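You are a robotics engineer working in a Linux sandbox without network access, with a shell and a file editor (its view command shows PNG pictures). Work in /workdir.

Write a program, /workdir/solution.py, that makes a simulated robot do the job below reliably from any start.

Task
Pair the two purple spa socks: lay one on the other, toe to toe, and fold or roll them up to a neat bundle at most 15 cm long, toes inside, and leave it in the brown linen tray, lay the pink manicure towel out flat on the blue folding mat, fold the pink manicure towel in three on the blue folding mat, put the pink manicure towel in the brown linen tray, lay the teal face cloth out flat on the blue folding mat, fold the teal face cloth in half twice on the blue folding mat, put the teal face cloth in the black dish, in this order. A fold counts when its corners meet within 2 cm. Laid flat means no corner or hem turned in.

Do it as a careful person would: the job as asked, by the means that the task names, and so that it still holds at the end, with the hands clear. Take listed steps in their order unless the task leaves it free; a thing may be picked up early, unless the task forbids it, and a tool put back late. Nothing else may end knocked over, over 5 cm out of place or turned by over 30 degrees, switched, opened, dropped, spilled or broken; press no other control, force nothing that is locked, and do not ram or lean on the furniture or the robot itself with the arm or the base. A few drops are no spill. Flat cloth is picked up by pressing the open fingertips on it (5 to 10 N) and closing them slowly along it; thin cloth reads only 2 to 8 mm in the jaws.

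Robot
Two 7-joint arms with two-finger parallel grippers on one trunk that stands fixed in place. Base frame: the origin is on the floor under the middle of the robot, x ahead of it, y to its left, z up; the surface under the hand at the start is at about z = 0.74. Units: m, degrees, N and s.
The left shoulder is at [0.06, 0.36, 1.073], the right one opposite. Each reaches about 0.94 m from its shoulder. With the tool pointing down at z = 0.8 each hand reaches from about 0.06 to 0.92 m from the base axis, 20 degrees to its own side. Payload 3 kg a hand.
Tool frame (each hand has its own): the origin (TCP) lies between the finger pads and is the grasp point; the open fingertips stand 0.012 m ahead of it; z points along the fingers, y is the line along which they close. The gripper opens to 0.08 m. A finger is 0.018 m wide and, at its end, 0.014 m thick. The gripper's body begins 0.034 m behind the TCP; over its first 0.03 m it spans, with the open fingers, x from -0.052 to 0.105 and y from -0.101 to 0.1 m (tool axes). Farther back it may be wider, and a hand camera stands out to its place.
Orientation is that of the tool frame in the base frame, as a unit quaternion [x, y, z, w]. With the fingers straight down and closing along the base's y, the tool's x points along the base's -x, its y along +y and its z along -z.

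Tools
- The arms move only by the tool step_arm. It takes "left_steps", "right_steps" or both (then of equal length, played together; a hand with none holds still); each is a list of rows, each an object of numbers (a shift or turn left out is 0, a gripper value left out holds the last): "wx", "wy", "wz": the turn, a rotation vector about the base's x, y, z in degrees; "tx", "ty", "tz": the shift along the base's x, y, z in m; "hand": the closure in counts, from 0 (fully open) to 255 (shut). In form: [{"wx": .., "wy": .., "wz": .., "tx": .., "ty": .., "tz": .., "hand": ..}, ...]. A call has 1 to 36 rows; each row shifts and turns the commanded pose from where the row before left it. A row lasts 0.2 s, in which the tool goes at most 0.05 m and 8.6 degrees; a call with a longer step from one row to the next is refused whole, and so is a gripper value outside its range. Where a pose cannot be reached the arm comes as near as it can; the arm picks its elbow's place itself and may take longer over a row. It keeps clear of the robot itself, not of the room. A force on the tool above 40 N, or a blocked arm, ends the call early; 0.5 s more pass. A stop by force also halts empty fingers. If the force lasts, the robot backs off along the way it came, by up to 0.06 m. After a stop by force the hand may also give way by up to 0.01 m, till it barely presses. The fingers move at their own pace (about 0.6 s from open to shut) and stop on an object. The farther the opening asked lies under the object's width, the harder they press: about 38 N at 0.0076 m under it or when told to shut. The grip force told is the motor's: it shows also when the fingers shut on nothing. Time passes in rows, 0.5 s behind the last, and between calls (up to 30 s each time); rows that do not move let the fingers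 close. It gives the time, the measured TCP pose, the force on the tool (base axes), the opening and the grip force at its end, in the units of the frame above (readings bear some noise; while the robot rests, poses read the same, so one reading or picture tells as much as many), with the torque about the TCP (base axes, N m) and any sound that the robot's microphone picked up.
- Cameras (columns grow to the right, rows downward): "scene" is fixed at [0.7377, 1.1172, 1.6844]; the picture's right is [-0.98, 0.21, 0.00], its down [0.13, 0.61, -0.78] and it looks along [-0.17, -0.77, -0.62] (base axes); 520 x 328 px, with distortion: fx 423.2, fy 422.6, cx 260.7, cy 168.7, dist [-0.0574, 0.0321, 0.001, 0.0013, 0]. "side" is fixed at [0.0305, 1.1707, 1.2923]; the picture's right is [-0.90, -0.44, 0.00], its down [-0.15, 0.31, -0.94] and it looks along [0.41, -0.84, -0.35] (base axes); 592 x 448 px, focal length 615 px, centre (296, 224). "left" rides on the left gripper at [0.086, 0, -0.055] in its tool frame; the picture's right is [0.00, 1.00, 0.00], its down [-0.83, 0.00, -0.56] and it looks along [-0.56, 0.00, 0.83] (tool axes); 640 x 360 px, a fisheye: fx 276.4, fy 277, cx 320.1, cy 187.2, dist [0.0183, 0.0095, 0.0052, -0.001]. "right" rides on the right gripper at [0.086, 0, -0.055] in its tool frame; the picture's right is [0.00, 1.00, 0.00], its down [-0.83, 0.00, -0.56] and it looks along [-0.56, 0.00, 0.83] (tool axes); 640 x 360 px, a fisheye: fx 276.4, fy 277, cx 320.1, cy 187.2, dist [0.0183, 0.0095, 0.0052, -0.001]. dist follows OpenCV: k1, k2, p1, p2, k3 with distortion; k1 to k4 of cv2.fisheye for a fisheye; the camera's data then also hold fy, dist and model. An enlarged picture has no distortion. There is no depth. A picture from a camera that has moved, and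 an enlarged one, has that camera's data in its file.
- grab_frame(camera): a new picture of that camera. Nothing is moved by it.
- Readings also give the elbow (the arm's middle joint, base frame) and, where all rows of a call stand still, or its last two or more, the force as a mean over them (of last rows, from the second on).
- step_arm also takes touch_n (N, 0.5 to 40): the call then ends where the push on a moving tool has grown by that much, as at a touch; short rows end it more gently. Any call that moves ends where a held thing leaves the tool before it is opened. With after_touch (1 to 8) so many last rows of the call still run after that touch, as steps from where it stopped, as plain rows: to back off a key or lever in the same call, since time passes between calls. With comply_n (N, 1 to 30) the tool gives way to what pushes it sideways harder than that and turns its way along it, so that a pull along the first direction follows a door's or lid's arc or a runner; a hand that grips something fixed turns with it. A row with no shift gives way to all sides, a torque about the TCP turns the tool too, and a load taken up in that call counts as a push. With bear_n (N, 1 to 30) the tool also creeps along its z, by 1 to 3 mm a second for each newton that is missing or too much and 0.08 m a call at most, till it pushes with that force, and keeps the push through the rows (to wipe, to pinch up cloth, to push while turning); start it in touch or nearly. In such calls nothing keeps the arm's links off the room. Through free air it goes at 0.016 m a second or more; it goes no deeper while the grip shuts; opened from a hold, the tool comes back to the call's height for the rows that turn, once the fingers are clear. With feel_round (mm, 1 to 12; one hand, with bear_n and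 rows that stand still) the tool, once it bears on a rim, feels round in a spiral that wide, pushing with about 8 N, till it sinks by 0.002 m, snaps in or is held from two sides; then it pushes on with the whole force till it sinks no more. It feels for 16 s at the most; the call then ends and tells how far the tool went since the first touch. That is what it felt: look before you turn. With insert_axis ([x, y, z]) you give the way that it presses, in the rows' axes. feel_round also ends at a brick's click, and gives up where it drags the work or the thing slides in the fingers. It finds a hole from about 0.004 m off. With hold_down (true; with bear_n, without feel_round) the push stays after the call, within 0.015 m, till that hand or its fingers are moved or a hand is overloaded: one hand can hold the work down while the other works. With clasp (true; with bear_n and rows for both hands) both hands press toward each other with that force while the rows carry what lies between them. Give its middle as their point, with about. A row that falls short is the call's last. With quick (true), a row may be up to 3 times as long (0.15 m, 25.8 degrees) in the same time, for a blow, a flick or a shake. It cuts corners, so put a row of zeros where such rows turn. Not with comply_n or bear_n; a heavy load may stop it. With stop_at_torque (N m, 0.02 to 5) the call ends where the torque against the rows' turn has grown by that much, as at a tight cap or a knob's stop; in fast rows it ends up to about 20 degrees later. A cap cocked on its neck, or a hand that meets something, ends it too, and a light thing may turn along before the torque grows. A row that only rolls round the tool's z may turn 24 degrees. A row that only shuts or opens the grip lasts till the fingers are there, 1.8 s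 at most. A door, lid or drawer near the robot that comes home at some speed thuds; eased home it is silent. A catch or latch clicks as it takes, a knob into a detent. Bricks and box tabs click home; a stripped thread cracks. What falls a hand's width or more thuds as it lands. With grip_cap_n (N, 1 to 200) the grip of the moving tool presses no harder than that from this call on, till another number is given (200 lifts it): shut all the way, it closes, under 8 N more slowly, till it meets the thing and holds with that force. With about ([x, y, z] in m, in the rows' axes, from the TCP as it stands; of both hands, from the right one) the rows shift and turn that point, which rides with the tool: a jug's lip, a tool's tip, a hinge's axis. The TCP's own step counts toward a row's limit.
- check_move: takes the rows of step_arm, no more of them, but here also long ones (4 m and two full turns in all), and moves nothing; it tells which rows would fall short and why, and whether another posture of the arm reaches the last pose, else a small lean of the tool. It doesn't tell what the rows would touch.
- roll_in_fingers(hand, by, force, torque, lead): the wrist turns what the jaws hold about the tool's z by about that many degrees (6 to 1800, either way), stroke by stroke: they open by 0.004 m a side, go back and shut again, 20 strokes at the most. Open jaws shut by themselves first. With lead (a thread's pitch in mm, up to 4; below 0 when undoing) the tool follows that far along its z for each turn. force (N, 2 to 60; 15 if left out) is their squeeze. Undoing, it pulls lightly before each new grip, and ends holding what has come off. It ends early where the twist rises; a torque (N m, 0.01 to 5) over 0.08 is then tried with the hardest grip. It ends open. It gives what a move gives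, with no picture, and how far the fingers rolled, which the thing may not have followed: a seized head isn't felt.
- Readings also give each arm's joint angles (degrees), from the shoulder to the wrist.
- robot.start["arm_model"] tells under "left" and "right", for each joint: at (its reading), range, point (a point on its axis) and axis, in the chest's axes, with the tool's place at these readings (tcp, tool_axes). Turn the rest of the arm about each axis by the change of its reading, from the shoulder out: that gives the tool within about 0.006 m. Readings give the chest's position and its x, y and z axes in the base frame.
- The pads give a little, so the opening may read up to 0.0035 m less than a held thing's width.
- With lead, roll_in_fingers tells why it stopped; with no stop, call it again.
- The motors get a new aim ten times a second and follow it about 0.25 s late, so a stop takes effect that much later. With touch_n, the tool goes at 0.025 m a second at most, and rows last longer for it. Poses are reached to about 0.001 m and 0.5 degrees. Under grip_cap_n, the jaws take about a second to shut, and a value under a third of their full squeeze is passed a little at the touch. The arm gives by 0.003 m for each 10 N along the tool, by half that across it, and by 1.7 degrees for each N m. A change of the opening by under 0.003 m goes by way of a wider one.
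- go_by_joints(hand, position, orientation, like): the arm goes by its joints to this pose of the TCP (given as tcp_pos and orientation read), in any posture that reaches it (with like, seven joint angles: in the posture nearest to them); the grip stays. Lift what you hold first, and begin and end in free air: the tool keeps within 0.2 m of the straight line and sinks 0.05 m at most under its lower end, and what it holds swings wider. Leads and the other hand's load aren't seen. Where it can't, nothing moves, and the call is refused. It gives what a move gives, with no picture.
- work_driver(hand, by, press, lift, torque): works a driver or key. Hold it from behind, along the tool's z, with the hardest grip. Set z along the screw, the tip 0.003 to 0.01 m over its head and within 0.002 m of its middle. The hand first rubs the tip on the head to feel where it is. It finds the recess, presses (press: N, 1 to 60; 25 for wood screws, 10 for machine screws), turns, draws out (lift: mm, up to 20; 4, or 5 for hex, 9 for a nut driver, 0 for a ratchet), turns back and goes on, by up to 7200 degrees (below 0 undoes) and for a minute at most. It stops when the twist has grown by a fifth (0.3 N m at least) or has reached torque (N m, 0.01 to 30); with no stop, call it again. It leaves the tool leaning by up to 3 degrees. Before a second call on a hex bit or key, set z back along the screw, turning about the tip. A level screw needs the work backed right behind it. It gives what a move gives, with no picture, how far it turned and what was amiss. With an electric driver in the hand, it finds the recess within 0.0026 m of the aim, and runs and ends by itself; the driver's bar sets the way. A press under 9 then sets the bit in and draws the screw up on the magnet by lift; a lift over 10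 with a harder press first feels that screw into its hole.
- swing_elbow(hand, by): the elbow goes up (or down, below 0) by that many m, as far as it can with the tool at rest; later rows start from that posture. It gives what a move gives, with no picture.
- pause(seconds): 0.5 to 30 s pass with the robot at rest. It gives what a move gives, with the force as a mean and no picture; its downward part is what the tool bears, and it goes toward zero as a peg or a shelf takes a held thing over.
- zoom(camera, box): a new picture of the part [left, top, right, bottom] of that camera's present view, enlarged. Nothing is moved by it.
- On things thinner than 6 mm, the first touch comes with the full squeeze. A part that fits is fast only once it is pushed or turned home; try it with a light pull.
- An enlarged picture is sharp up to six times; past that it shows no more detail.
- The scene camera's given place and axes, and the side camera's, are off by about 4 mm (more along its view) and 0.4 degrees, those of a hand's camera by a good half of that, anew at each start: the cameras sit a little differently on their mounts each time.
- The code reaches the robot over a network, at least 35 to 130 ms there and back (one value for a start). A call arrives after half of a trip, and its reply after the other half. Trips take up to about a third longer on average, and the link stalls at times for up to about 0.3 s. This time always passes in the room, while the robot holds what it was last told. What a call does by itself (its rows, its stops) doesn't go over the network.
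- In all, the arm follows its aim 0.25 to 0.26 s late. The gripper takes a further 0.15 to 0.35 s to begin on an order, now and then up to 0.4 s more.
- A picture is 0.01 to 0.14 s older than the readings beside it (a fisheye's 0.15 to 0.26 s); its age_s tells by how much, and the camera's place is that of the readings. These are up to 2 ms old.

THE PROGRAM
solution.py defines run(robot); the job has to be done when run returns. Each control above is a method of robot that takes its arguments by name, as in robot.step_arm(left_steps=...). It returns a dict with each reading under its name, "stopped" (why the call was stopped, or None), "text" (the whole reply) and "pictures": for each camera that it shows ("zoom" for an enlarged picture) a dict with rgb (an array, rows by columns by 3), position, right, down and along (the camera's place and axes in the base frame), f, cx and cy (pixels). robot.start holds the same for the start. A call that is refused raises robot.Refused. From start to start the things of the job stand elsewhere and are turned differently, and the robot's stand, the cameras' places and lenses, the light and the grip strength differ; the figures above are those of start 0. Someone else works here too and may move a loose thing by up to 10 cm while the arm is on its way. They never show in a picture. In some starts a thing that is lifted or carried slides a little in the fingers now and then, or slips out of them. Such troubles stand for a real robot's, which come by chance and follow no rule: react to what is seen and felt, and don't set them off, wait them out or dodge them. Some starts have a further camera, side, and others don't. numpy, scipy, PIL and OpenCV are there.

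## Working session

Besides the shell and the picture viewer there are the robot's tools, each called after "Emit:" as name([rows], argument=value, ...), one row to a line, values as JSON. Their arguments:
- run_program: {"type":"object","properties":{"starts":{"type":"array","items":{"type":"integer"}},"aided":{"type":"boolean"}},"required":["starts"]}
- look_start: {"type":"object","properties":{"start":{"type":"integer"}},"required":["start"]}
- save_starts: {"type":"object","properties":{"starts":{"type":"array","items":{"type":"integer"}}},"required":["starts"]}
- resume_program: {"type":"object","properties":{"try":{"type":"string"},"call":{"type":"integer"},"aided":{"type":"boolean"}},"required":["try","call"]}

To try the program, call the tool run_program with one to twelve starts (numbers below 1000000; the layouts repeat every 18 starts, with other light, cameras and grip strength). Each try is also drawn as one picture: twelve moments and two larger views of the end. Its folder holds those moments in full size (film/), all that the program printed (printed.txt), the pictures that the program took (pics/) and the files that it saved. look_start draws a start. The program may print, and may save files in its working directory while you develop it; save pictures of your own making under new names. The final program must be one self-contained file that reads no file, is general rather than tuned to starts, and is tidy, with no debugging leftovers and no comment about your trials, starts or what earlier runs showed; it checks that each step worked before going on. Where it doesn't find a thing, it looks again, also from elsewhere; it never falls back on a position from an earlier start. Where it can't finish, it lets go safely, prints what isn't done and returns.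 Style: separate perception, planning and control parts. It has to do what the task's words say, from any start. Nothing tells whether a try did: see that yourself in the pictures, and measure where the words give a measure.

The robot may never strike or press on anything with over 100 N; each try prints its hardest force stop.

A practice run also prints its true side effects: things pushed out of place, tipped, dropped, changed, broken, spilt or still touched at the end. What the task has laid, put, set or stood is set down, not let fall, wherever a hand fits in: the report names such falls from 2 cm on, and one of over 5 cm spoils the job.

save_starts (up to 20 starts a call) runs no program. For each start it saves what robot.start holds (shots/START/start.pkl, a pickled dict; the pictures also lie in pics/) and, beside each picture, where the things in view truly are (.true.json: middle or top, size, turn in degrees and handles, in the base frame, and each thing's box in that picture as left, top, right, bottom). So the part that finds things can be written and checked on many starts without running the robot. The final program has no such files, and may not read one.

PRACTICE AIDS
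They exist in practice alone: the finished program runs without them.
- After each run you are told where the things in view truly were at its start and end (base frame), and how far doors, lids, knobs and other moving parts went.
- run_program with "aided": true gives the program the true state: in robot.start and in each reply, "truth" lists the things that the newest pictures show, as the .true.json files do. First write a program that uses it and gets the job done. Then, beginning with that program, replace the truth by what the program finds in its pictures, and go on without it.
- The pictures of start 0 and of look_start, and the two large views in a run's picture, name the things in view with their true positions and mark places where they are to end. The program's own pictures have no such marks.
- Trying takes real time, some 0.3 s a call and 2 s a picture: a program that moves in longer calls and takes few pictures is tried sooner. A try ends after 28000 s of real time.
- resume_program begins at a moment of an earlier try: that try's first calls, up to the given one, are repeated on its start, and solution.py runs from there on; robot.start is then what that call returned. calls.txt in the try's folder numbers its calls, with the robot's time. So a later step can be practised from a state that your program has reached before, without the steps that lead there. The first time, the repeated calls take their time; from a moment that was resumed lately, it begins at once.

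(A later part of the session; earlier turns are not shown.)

View /workdir/v/a.png

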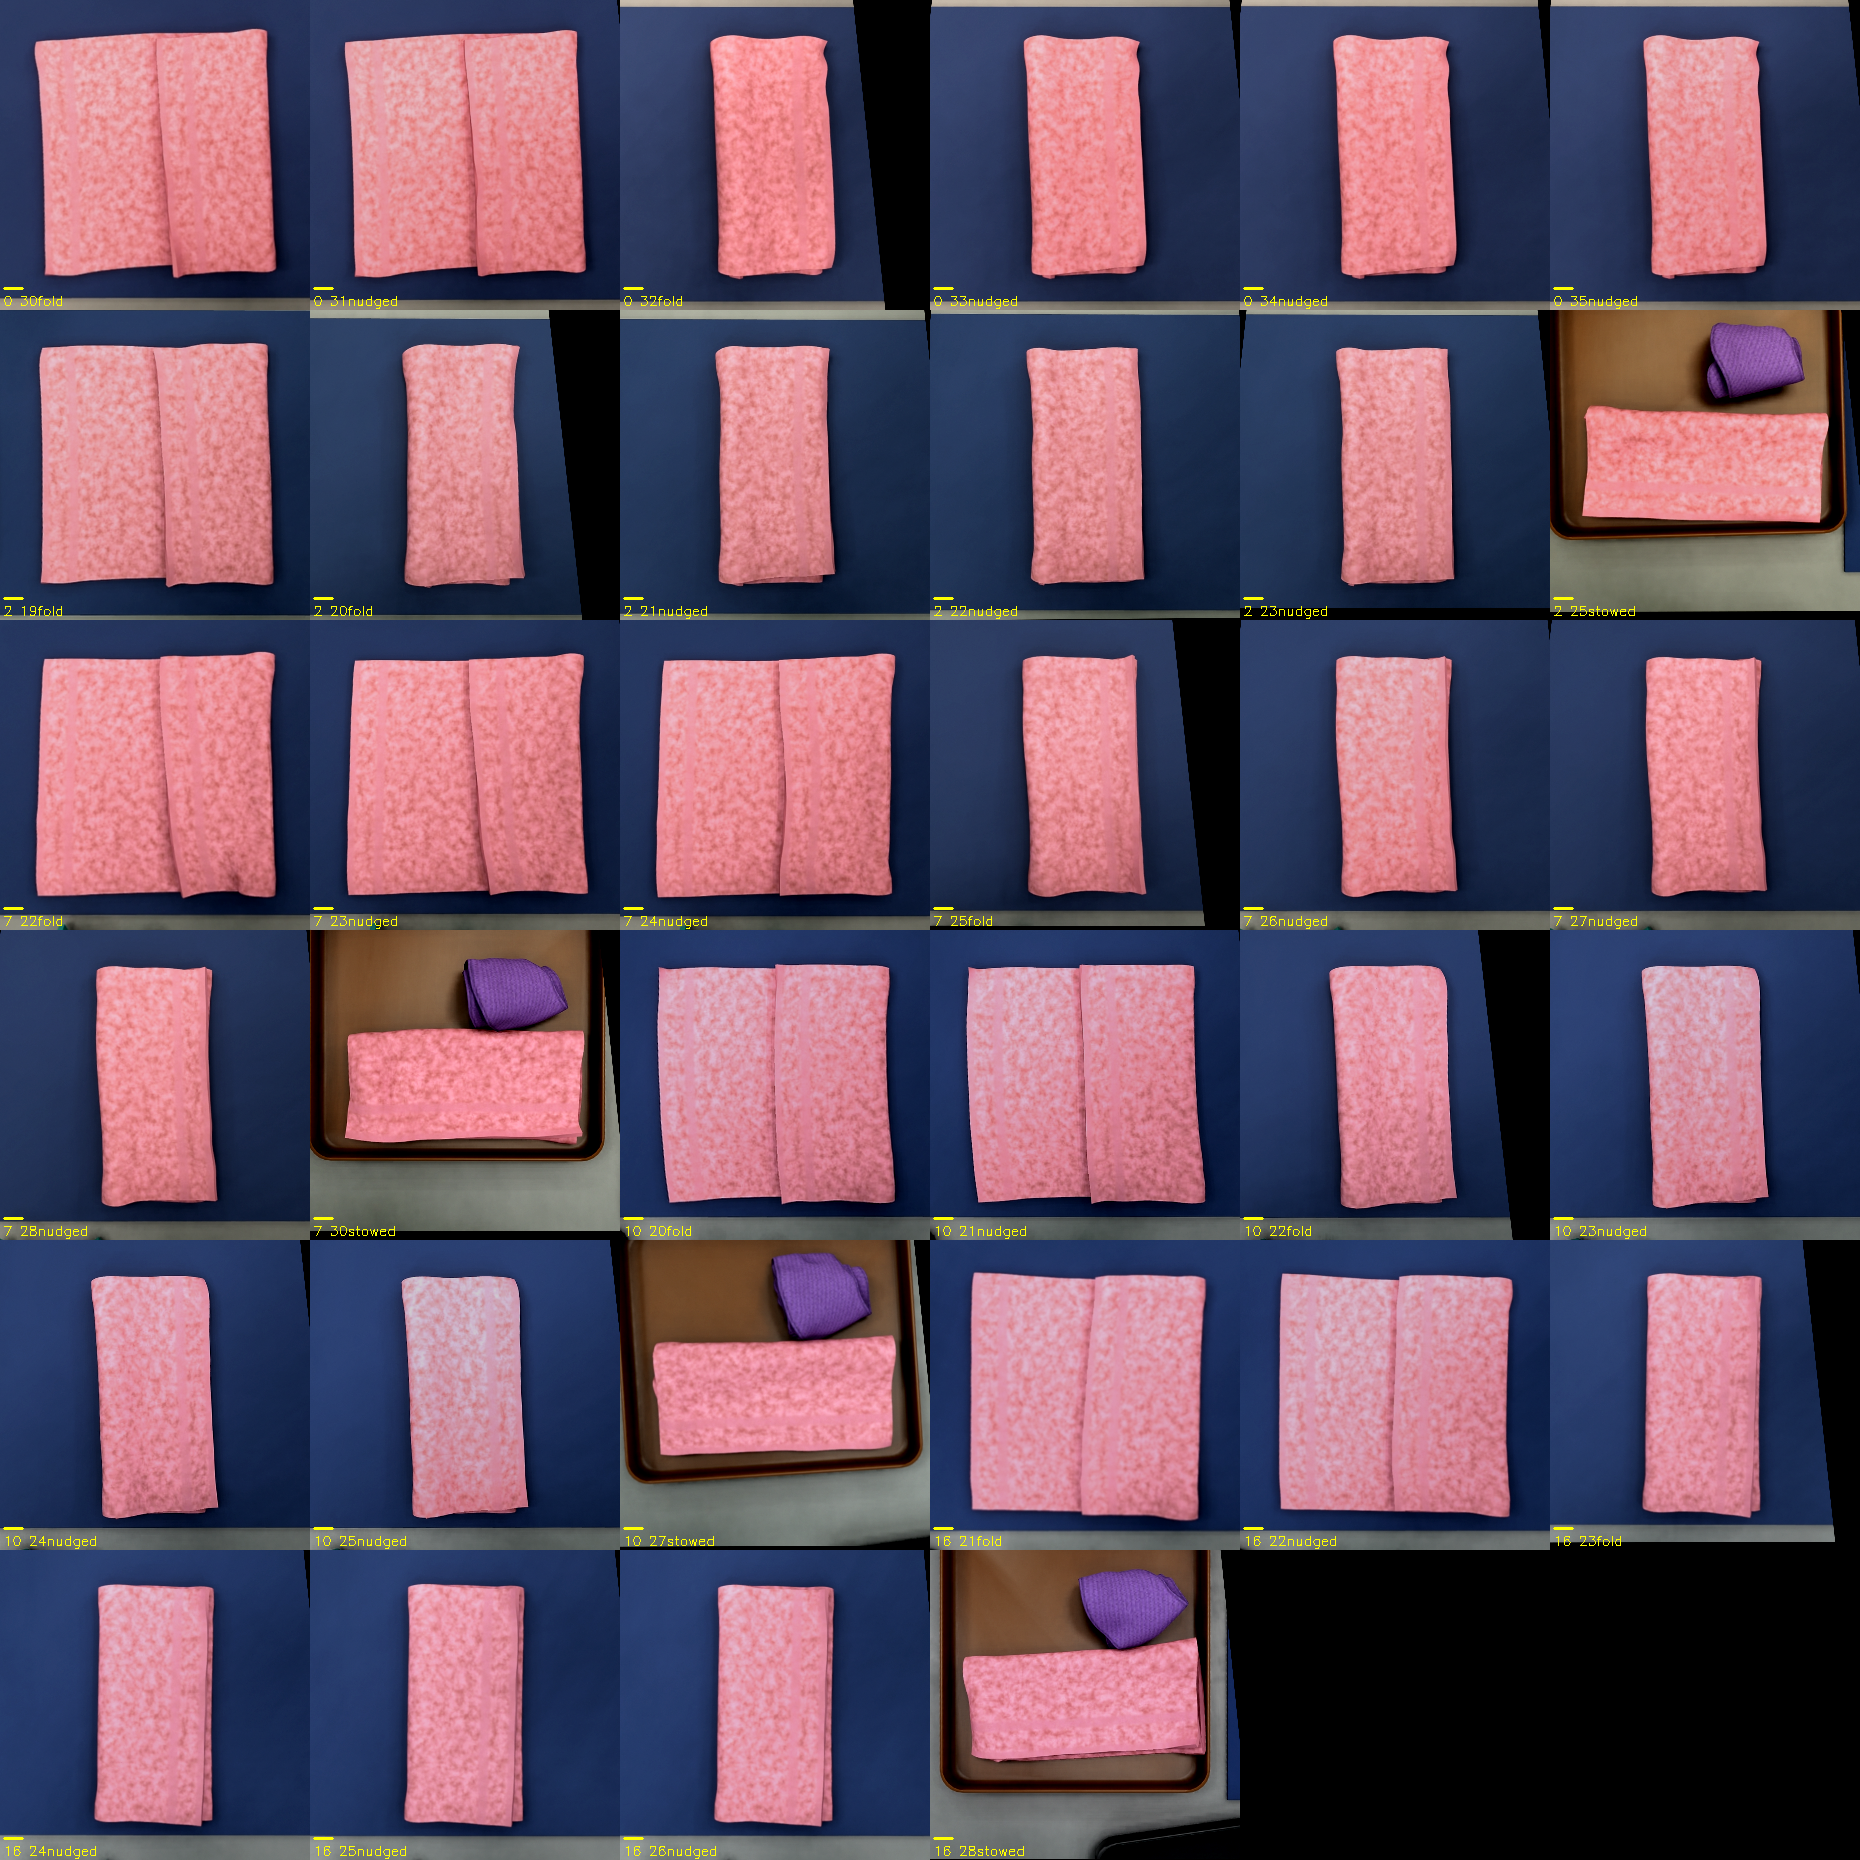

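```bash
cd /workdir; for s in 1 3 5 9 13 15 17; do echo == $s; grep "CYCLE\|FIRST\|FLAP 1" runs/015_start$s/log.txt | cut -c1-150 | sed "s/'tol': 0.04, 'cap': 800, 'spying': 1, //"; done; python3 dev/rows.py 230 '015_start1,015_start3,015_start5,015_start9,015_start13,015_start15,015_start17' 'rel0|rel1' 8
```

```text
== 1
[8|28s] CYCLE 0 {'bite2': 0.06, 'nudge': 2.0, 'probes': [(12, 0), (-12, 0)]}
[183|678s] FIRST 0 [[3.0, 6.0], [-1.0, 7.0]]
[272|972s] FIRST 1 [[5.0, 9.0], [9.0, -9.0]]
[291|1028s] FLAP 1 [[-6.0, 6.0], [1.0, -9.0]] misfit 0.0047 [-0.0035 -0.0023 -0.004   0.0047] stray 0.0025 top 0.7652 0.7717
[312|1092s] FLAP 1 [[-6.0, 5.0], [1.0, -9.0]] misfit 0.0055 [-0.0028 -0.0013 -0.0036  0.0055] stray 0.0027 top 0.7640 0.7706
[330|1148s] FLAP 1 [[-7.0, 6.0], [0.0, -8.0]] misfit 0.0044 [-0.0035 -0.002  -0.0041  0.0044] stray 0.0027 top 0.7656 0.7722
[348|1204s] FLAP 1 [[-6.0, 5.0], [1.0, -8.0]] misfit 0.0054 [-0.0033 -0.0018 -0.0036  0.0054] stray 0.0026 top 0.7644 0.7714
[386|1409s] CYCLE 1 {'bite2': 0.045, 'nudge': 1.0, 'probes': [(0, 12), (0, -12)], 'spy': 0}
[536|2037s] FIRST 0 [[-6.0, -4.0], [-2.0, -6.0]]
[582|2182s] FIRST 1 [[4.0, 2.0], [10.0, -7.0]]
[601|2229s] FLAP 1 [[3.0, 1.0], [8.0, -5.0]] misfit 0.0056 [-0.0014  0.0008 -0.0052  0.0056] stray 0.0034 top 0.7664 0.7759
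[615|2267s] FLAP 1 [[4.0, 2.0], [9.0, -5.0]] misfit 0.0065 [-0.0009  0.0009 -0.0056  0.0065] stray 0.0033 top 0.7661 0.7757
[634|2318s] FLAP 1 [[3.0, 2.0], [8.0, -5.0]] misfit 0.0061 [-0.0015  0.0008 -0.0058  0.0061] stray 0.0032 top 0.7663 0.7761
[652|2362s] FLAP 1 [[3.0, 2.0], [9.0, -5.0]] misfit 0.0061 [-0.0014  0.0005 -0.0058  0.0061] stray 0.0032 top 0.7669 0.7765
== 3
[9|24s] CYCLE 0 {'bite2': 0.045, 'nudge': 1.0, 'probes': [(-12, 0), (0, 12)]}
[218|833s] FIRST 0 [[8.0, 2.0], [-16.0, 0.0]]
[333|1205s] FIRST 1 [[0.0, 9.0], [5.0, -2.0]]
[351|1254s] FLAP 1 [[0.0, 9.0], [5.0, -0.0]] misfit 0.0065 [-0.0065  0.0017 -0.0007  0.0043] stray 0.0025 top 0.7669 0.7926
[370|1313s] FLAP 1 [[1.0, 9.0], [4.0, -0.0]] misfit 0.0064 [-0.0064  0.0018 -0.0004  0.0048] stray 0.0025 top 0.7662 0.7855
[390|1383s] FLAP 1 [[1.0, 10.0], [5.0, -2.0]] misfit 0.0068 [-0.0068  0.0016 -0.0004  0.0044] stray 0.0024 top 0.7670 0.7873
[410|1441s] FLAP 1 [[1.0, 9.0], [4.0, -0.0]] misfit 0.0069 [-0.0069  0.0016 -0.0003  0.0044] stray 0.0025 top 0.7670 0.7867
== 5
[8|27s] CYCLE 0 {'bite2': 0.06, 'nudge': 3.5, 'probes': [(0, 12), (0, -12)]}
[165|659s] FIRST 0 [[-11.0, -3.0], [-16.0, -4.0]]
[230|870s] FIRST 1 [[-13.0, 1.0], [2.0, -2.0]]
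[247|938s] FLAP 1 [[-14.0, -7.0], [3.0, -9.0]] misfit 0.0102 [ 0.0034 -0.0031  0.0037  0.0053] stray 0.0102 top 0.7655 0.7765
[266|1013s] FLAP 1 [[-6.0, -0.0], [2.0, -3.0]] misfit 0.0111 [ 0.0012 -0.0013  0.0035  0.007 ] stray 0.0111 top 0.7645 0.7807
[612|2500s] FLAP 1 [[-8.0, 3.0], [-10.0, 4.0]] misfit 0.0064 [-0.0064 -0.0042  0.0011  0.0045] stray 0.0030 top 0.7657 0.7777
[628|2549s] FLAP 1 [[-3.0, 0.0], [-2.0, 1.0]] misfit 0.0060 [-0.0054 -0.006   0.0023  0.0041] stray 0.0024 top 0.7651 0.7731
    note('CYCLE',cycle,dict(V)); t.perform(); note('RESULT done',_D['T'])
== 9
[8|27s] CYCLE 0 {'bite2': 0.045, 'nudge': 2.0, 'probes': [(0, -12), (12, 0)]}
[172|631s] FIRST 0 [[0.0, -2.0], [3.0, -1.0]]
[212|759s] FIRST 1 [[7.0, 14.0], [3.0, 7.0]]
[231|812s] FLAP 1 [[7.0, 15.0], [1.0, 8.0]] misfit 0.0101 [-0.0044 -0.0008  0.0012  0.0101] stray 0.0072 top 0.7682 0.7830
[248|864s] FLAP 1 [[6.0, 14.0], [3.0, 6.0]] misfit 0.0105 [-0.0042 -0.001   0.0006  0.0105] stray 0.0072 top 0.7684 0.7840
[265|923s] FLAP 1 [[6.0, 15.0], [1.0, 8.0]] misfit 0.0101 [-0.005  -0.0012  0.0008  0.0101] stray 0.0071 top 0.7688 0.7827
[288|995s] FLAP 1 [[-0.0, 2.0], [4.0, -5.0]] misfit 0.0127 [-0.0025 -0.0004 -0.0024  0.0127] stray 0.0064 top 0.7680 0.7844
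[345|1282s] CYCLE 1 {'bite2': 0.06, 'nudge': 1.0, 'probes': [(-12, 0), (0, 12)], 'spy': 0}
[549|2117s] FIRST 0 [[8.0, 2.0], [2.0, -6.0]]
[666|2443s] FIRST 1 [[10.0, 11.0], [5.0, 4.0]]
[680|2469s] FLAP 1 [[11.0, 11.0], [3.0, 6.0]] misfit 0.0092 [-0.0062 -0.0045  0.001   0.0092] stray 0.0053 top 0.7693 0.7793
[697|2497s] FLAP 1 [[10.0, 12.0], [4.0, 6.0]] misfit 0.0092 [-0.0058 -0.0044  0.0007  0.0092] stray 0.0052 top 0.7691 0.7791
[710|2521s] FLAP 1 [[11.0, 11.0], [4.0, 5.0]] misfit 0.0097 [-0.0051 -0.0038  0.0012  0.0097] stray 0.0055 top 0.7679 0.7782
[728|2559s] FLAP 1 [[11.0, 11.0], [5.0, 6.0]] misfit 0.0091 [-0.0054 -0.004   0.0006  0.0091] stray 0.0054 top 0.7684 0.7788
== 13
[8|30s] CYCLE 0 {'bite2': 0.06, 'nudge': 1.0, 'probes': [(12, 0), (-12, 0)]}
[133|495s] FIRST 0 [[1.0, 3.0], [-2.0, -5.0]]
[177|651s] FIRST 1 [[6.0, 5.0], [5.0, -1.0]]
[196|700s] FLAP 1 [[5.0, 6.0], [5.0, -1.0]] misfit 0.0099 [-0.0001  0.0004 -0.0003  0.0099] stray 0.0036 top 0.7665 0.7811
[210|732s] FLAP 1 [[5.0, 5.0], [5.0, -1.0]] misfit 0.0095 [-0.0006  0.0001 -0.      0.0095] stray 0.0034 top 0.7668 0.7830
[228|766s] FLAP 1 [[4.0, 6.0], [5.0, -1.0]] misfit 0.0094 [-0.0004  0.0001 -0.0003  0.0094] stray 0.0037 top 0.7665 0.7804
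[241|794s] FLAP 1 [[5.0, 6.0], [5.0, -1.0]] misfit 0.0096 [-0.0004  0.0001 -0.0003  0.0096] stray 0.0036 top 0.7664 0.7803
[315|1200s] CYCLE 1 {'bite2': 0.045, 'nudge': 3.5, 'probes': [(0, 12), (0, -12)], 'spy': 0}
[562|2198s] FIRST 1 [[4.0, 3.0], [21.0, -11.0]]
[581|2258s] FLAP 1 [[0.0, -7.0], [21.0, -19.0]] misfit 0.0148 [ 0.0134 -0.0003 -0.0027  0.0106] stray 0.0148 top 0.7682 0.7792
[599|2311s] FLAP 1 [[3.0, 7.0], [12.0, -7.0]] misfit 0.0152 [ 0.0103 -0.0056 -0.0119  0.0129] stray 0.0152 top 0.7692 0.7803
[618|2368s] FLAP 1 [[1.0, 8.0], [6.0, -4.0]] misfit 0.0160 [ 0.0106 -0.0075 -0.0122  0.012 ] stray 0.0160 top 0.7689 0.7805
[637|2427s] FLAP 1 [[0.0, 8.0], [5.0, -5.0]] misfit 0.0156 [ 0.0105 -0.0074 -0.0114  0.0115] stray 0.0156 top 0.7690 0.7801
== 15
[9|26s] CYCLE 0 {'bite2': 0.045, 'nudge': 3.5, 'probes': [(-12, 0), (0, 12)]}
[139|511s] FIRST 0 [[-9.0, -2.0], [7.0, -11.0]]
[245|848s] FIRST 1 [[1.0, -2.0], [13.0, -3.0]]
[269|916s] FLAP 1 [[5.0, 11.0], [8.0, 6.0]] misfit 0.0042 [-0.0023  0.0015  0.0042 -0.0012] stray 0.0038 top 0.7694 0.7804
[287|983s] FLAP 1 [[-2.0, 3.0], [4.0, 0.0]] misfit 0.0068 [0.0006 0.0005 0.0027 0.0008] stray 0.0068 top 0.7691 0.7827
    note('CYCLE',cycle,dict(V)); t.perform(); note('RESULT done',_D['T'])
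== 17
[8|24s] CYCLE 0 {'bite2': 0.06, 'nudge': 2.0, 'probes': [(0, 12), (0, -12)]}
[164|619s] FIRST 0 [[-1.0, -0.0], [1.0, -4.0]]
[206|774s] FIRST 1 [[12.0, 4.0], [15.0, -1.0]]
[223|826s] FLAP 1 [[11.0, 4.0], [14.0, 0.0]] misfit 0.0072 [-0.003   0.0007  0.0006  0.0072] stray 0.0019 top 0.7685 0.7965
[241|877s] FLAP 1 [[12.0, 4.0], [15.0, 0.0]] misfit 0.0075 [-0.0027  0.0008  0.0011  0.0075] stray 0.0021 top 0.7678 0.7787
[259|925s] FLAP 1 [[11.0, 3.0], [14.0, 0.0]] misfit 0.0071 [-0.0027  0.0007  0.0009  0.0071] stray 0.0023 top 0.7681 0.7792
[276|987s] FLAP 1 [[11.0, 4.0], [14.0, 0.0]] misfit 0.0071 [-0.0031  0.0004  0.0005  0.0071] stray 0.0021 top 0.7688 0.7799
[342|1345s] CYCLE 1 {'bite2': 0.045, 'nudge': 1.0, 'probes': [(12, 0), (-12, 0)], 'spy': 0}
[483|1931s] FIRST 0 [[-2.0, 0.0], [-30.0, 0.0]]
[597|2290s] FIRST 1 [[2.0, 2.0], [15.0, -10.0]]
[614|2328s] FLAP 1 [[2.0, 2.0], [11.0, -6.0]] misfit 0.0073 [ 0.0022  0.0009 -0.0031  0.0053] stray 0.0073 top 0.7673 0.7837
[632|2367s] FLAP 1 [[2.0, 2.0], [10.0, -6.0]] misfit 0.0074 [ 0.0026  0.0013 -0.0026  0.0058] stray 0.0074 top 0.7665 0.7832
[647|2397s] FLAP 1 [[2.0, 3.0], [10.0, -5.0]] misfit 0.0072 [ 0.002   0.001  -0.0029  0.0054] stray 0.0072 top 0.7673 0.7835
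[664|2429s] FLAP 1 [[1.0, 2.0], [10.0, -5.0]] misfit 0.0074 [ 0.0024  0.001  -0.003   0.0056] stray 0.0074 top 0.7673 0.7845
    note('CYCLE',cycle,dict(V)); t.perform(); note('RESULT done',_D['T'])
(700, 1840, 3)
```

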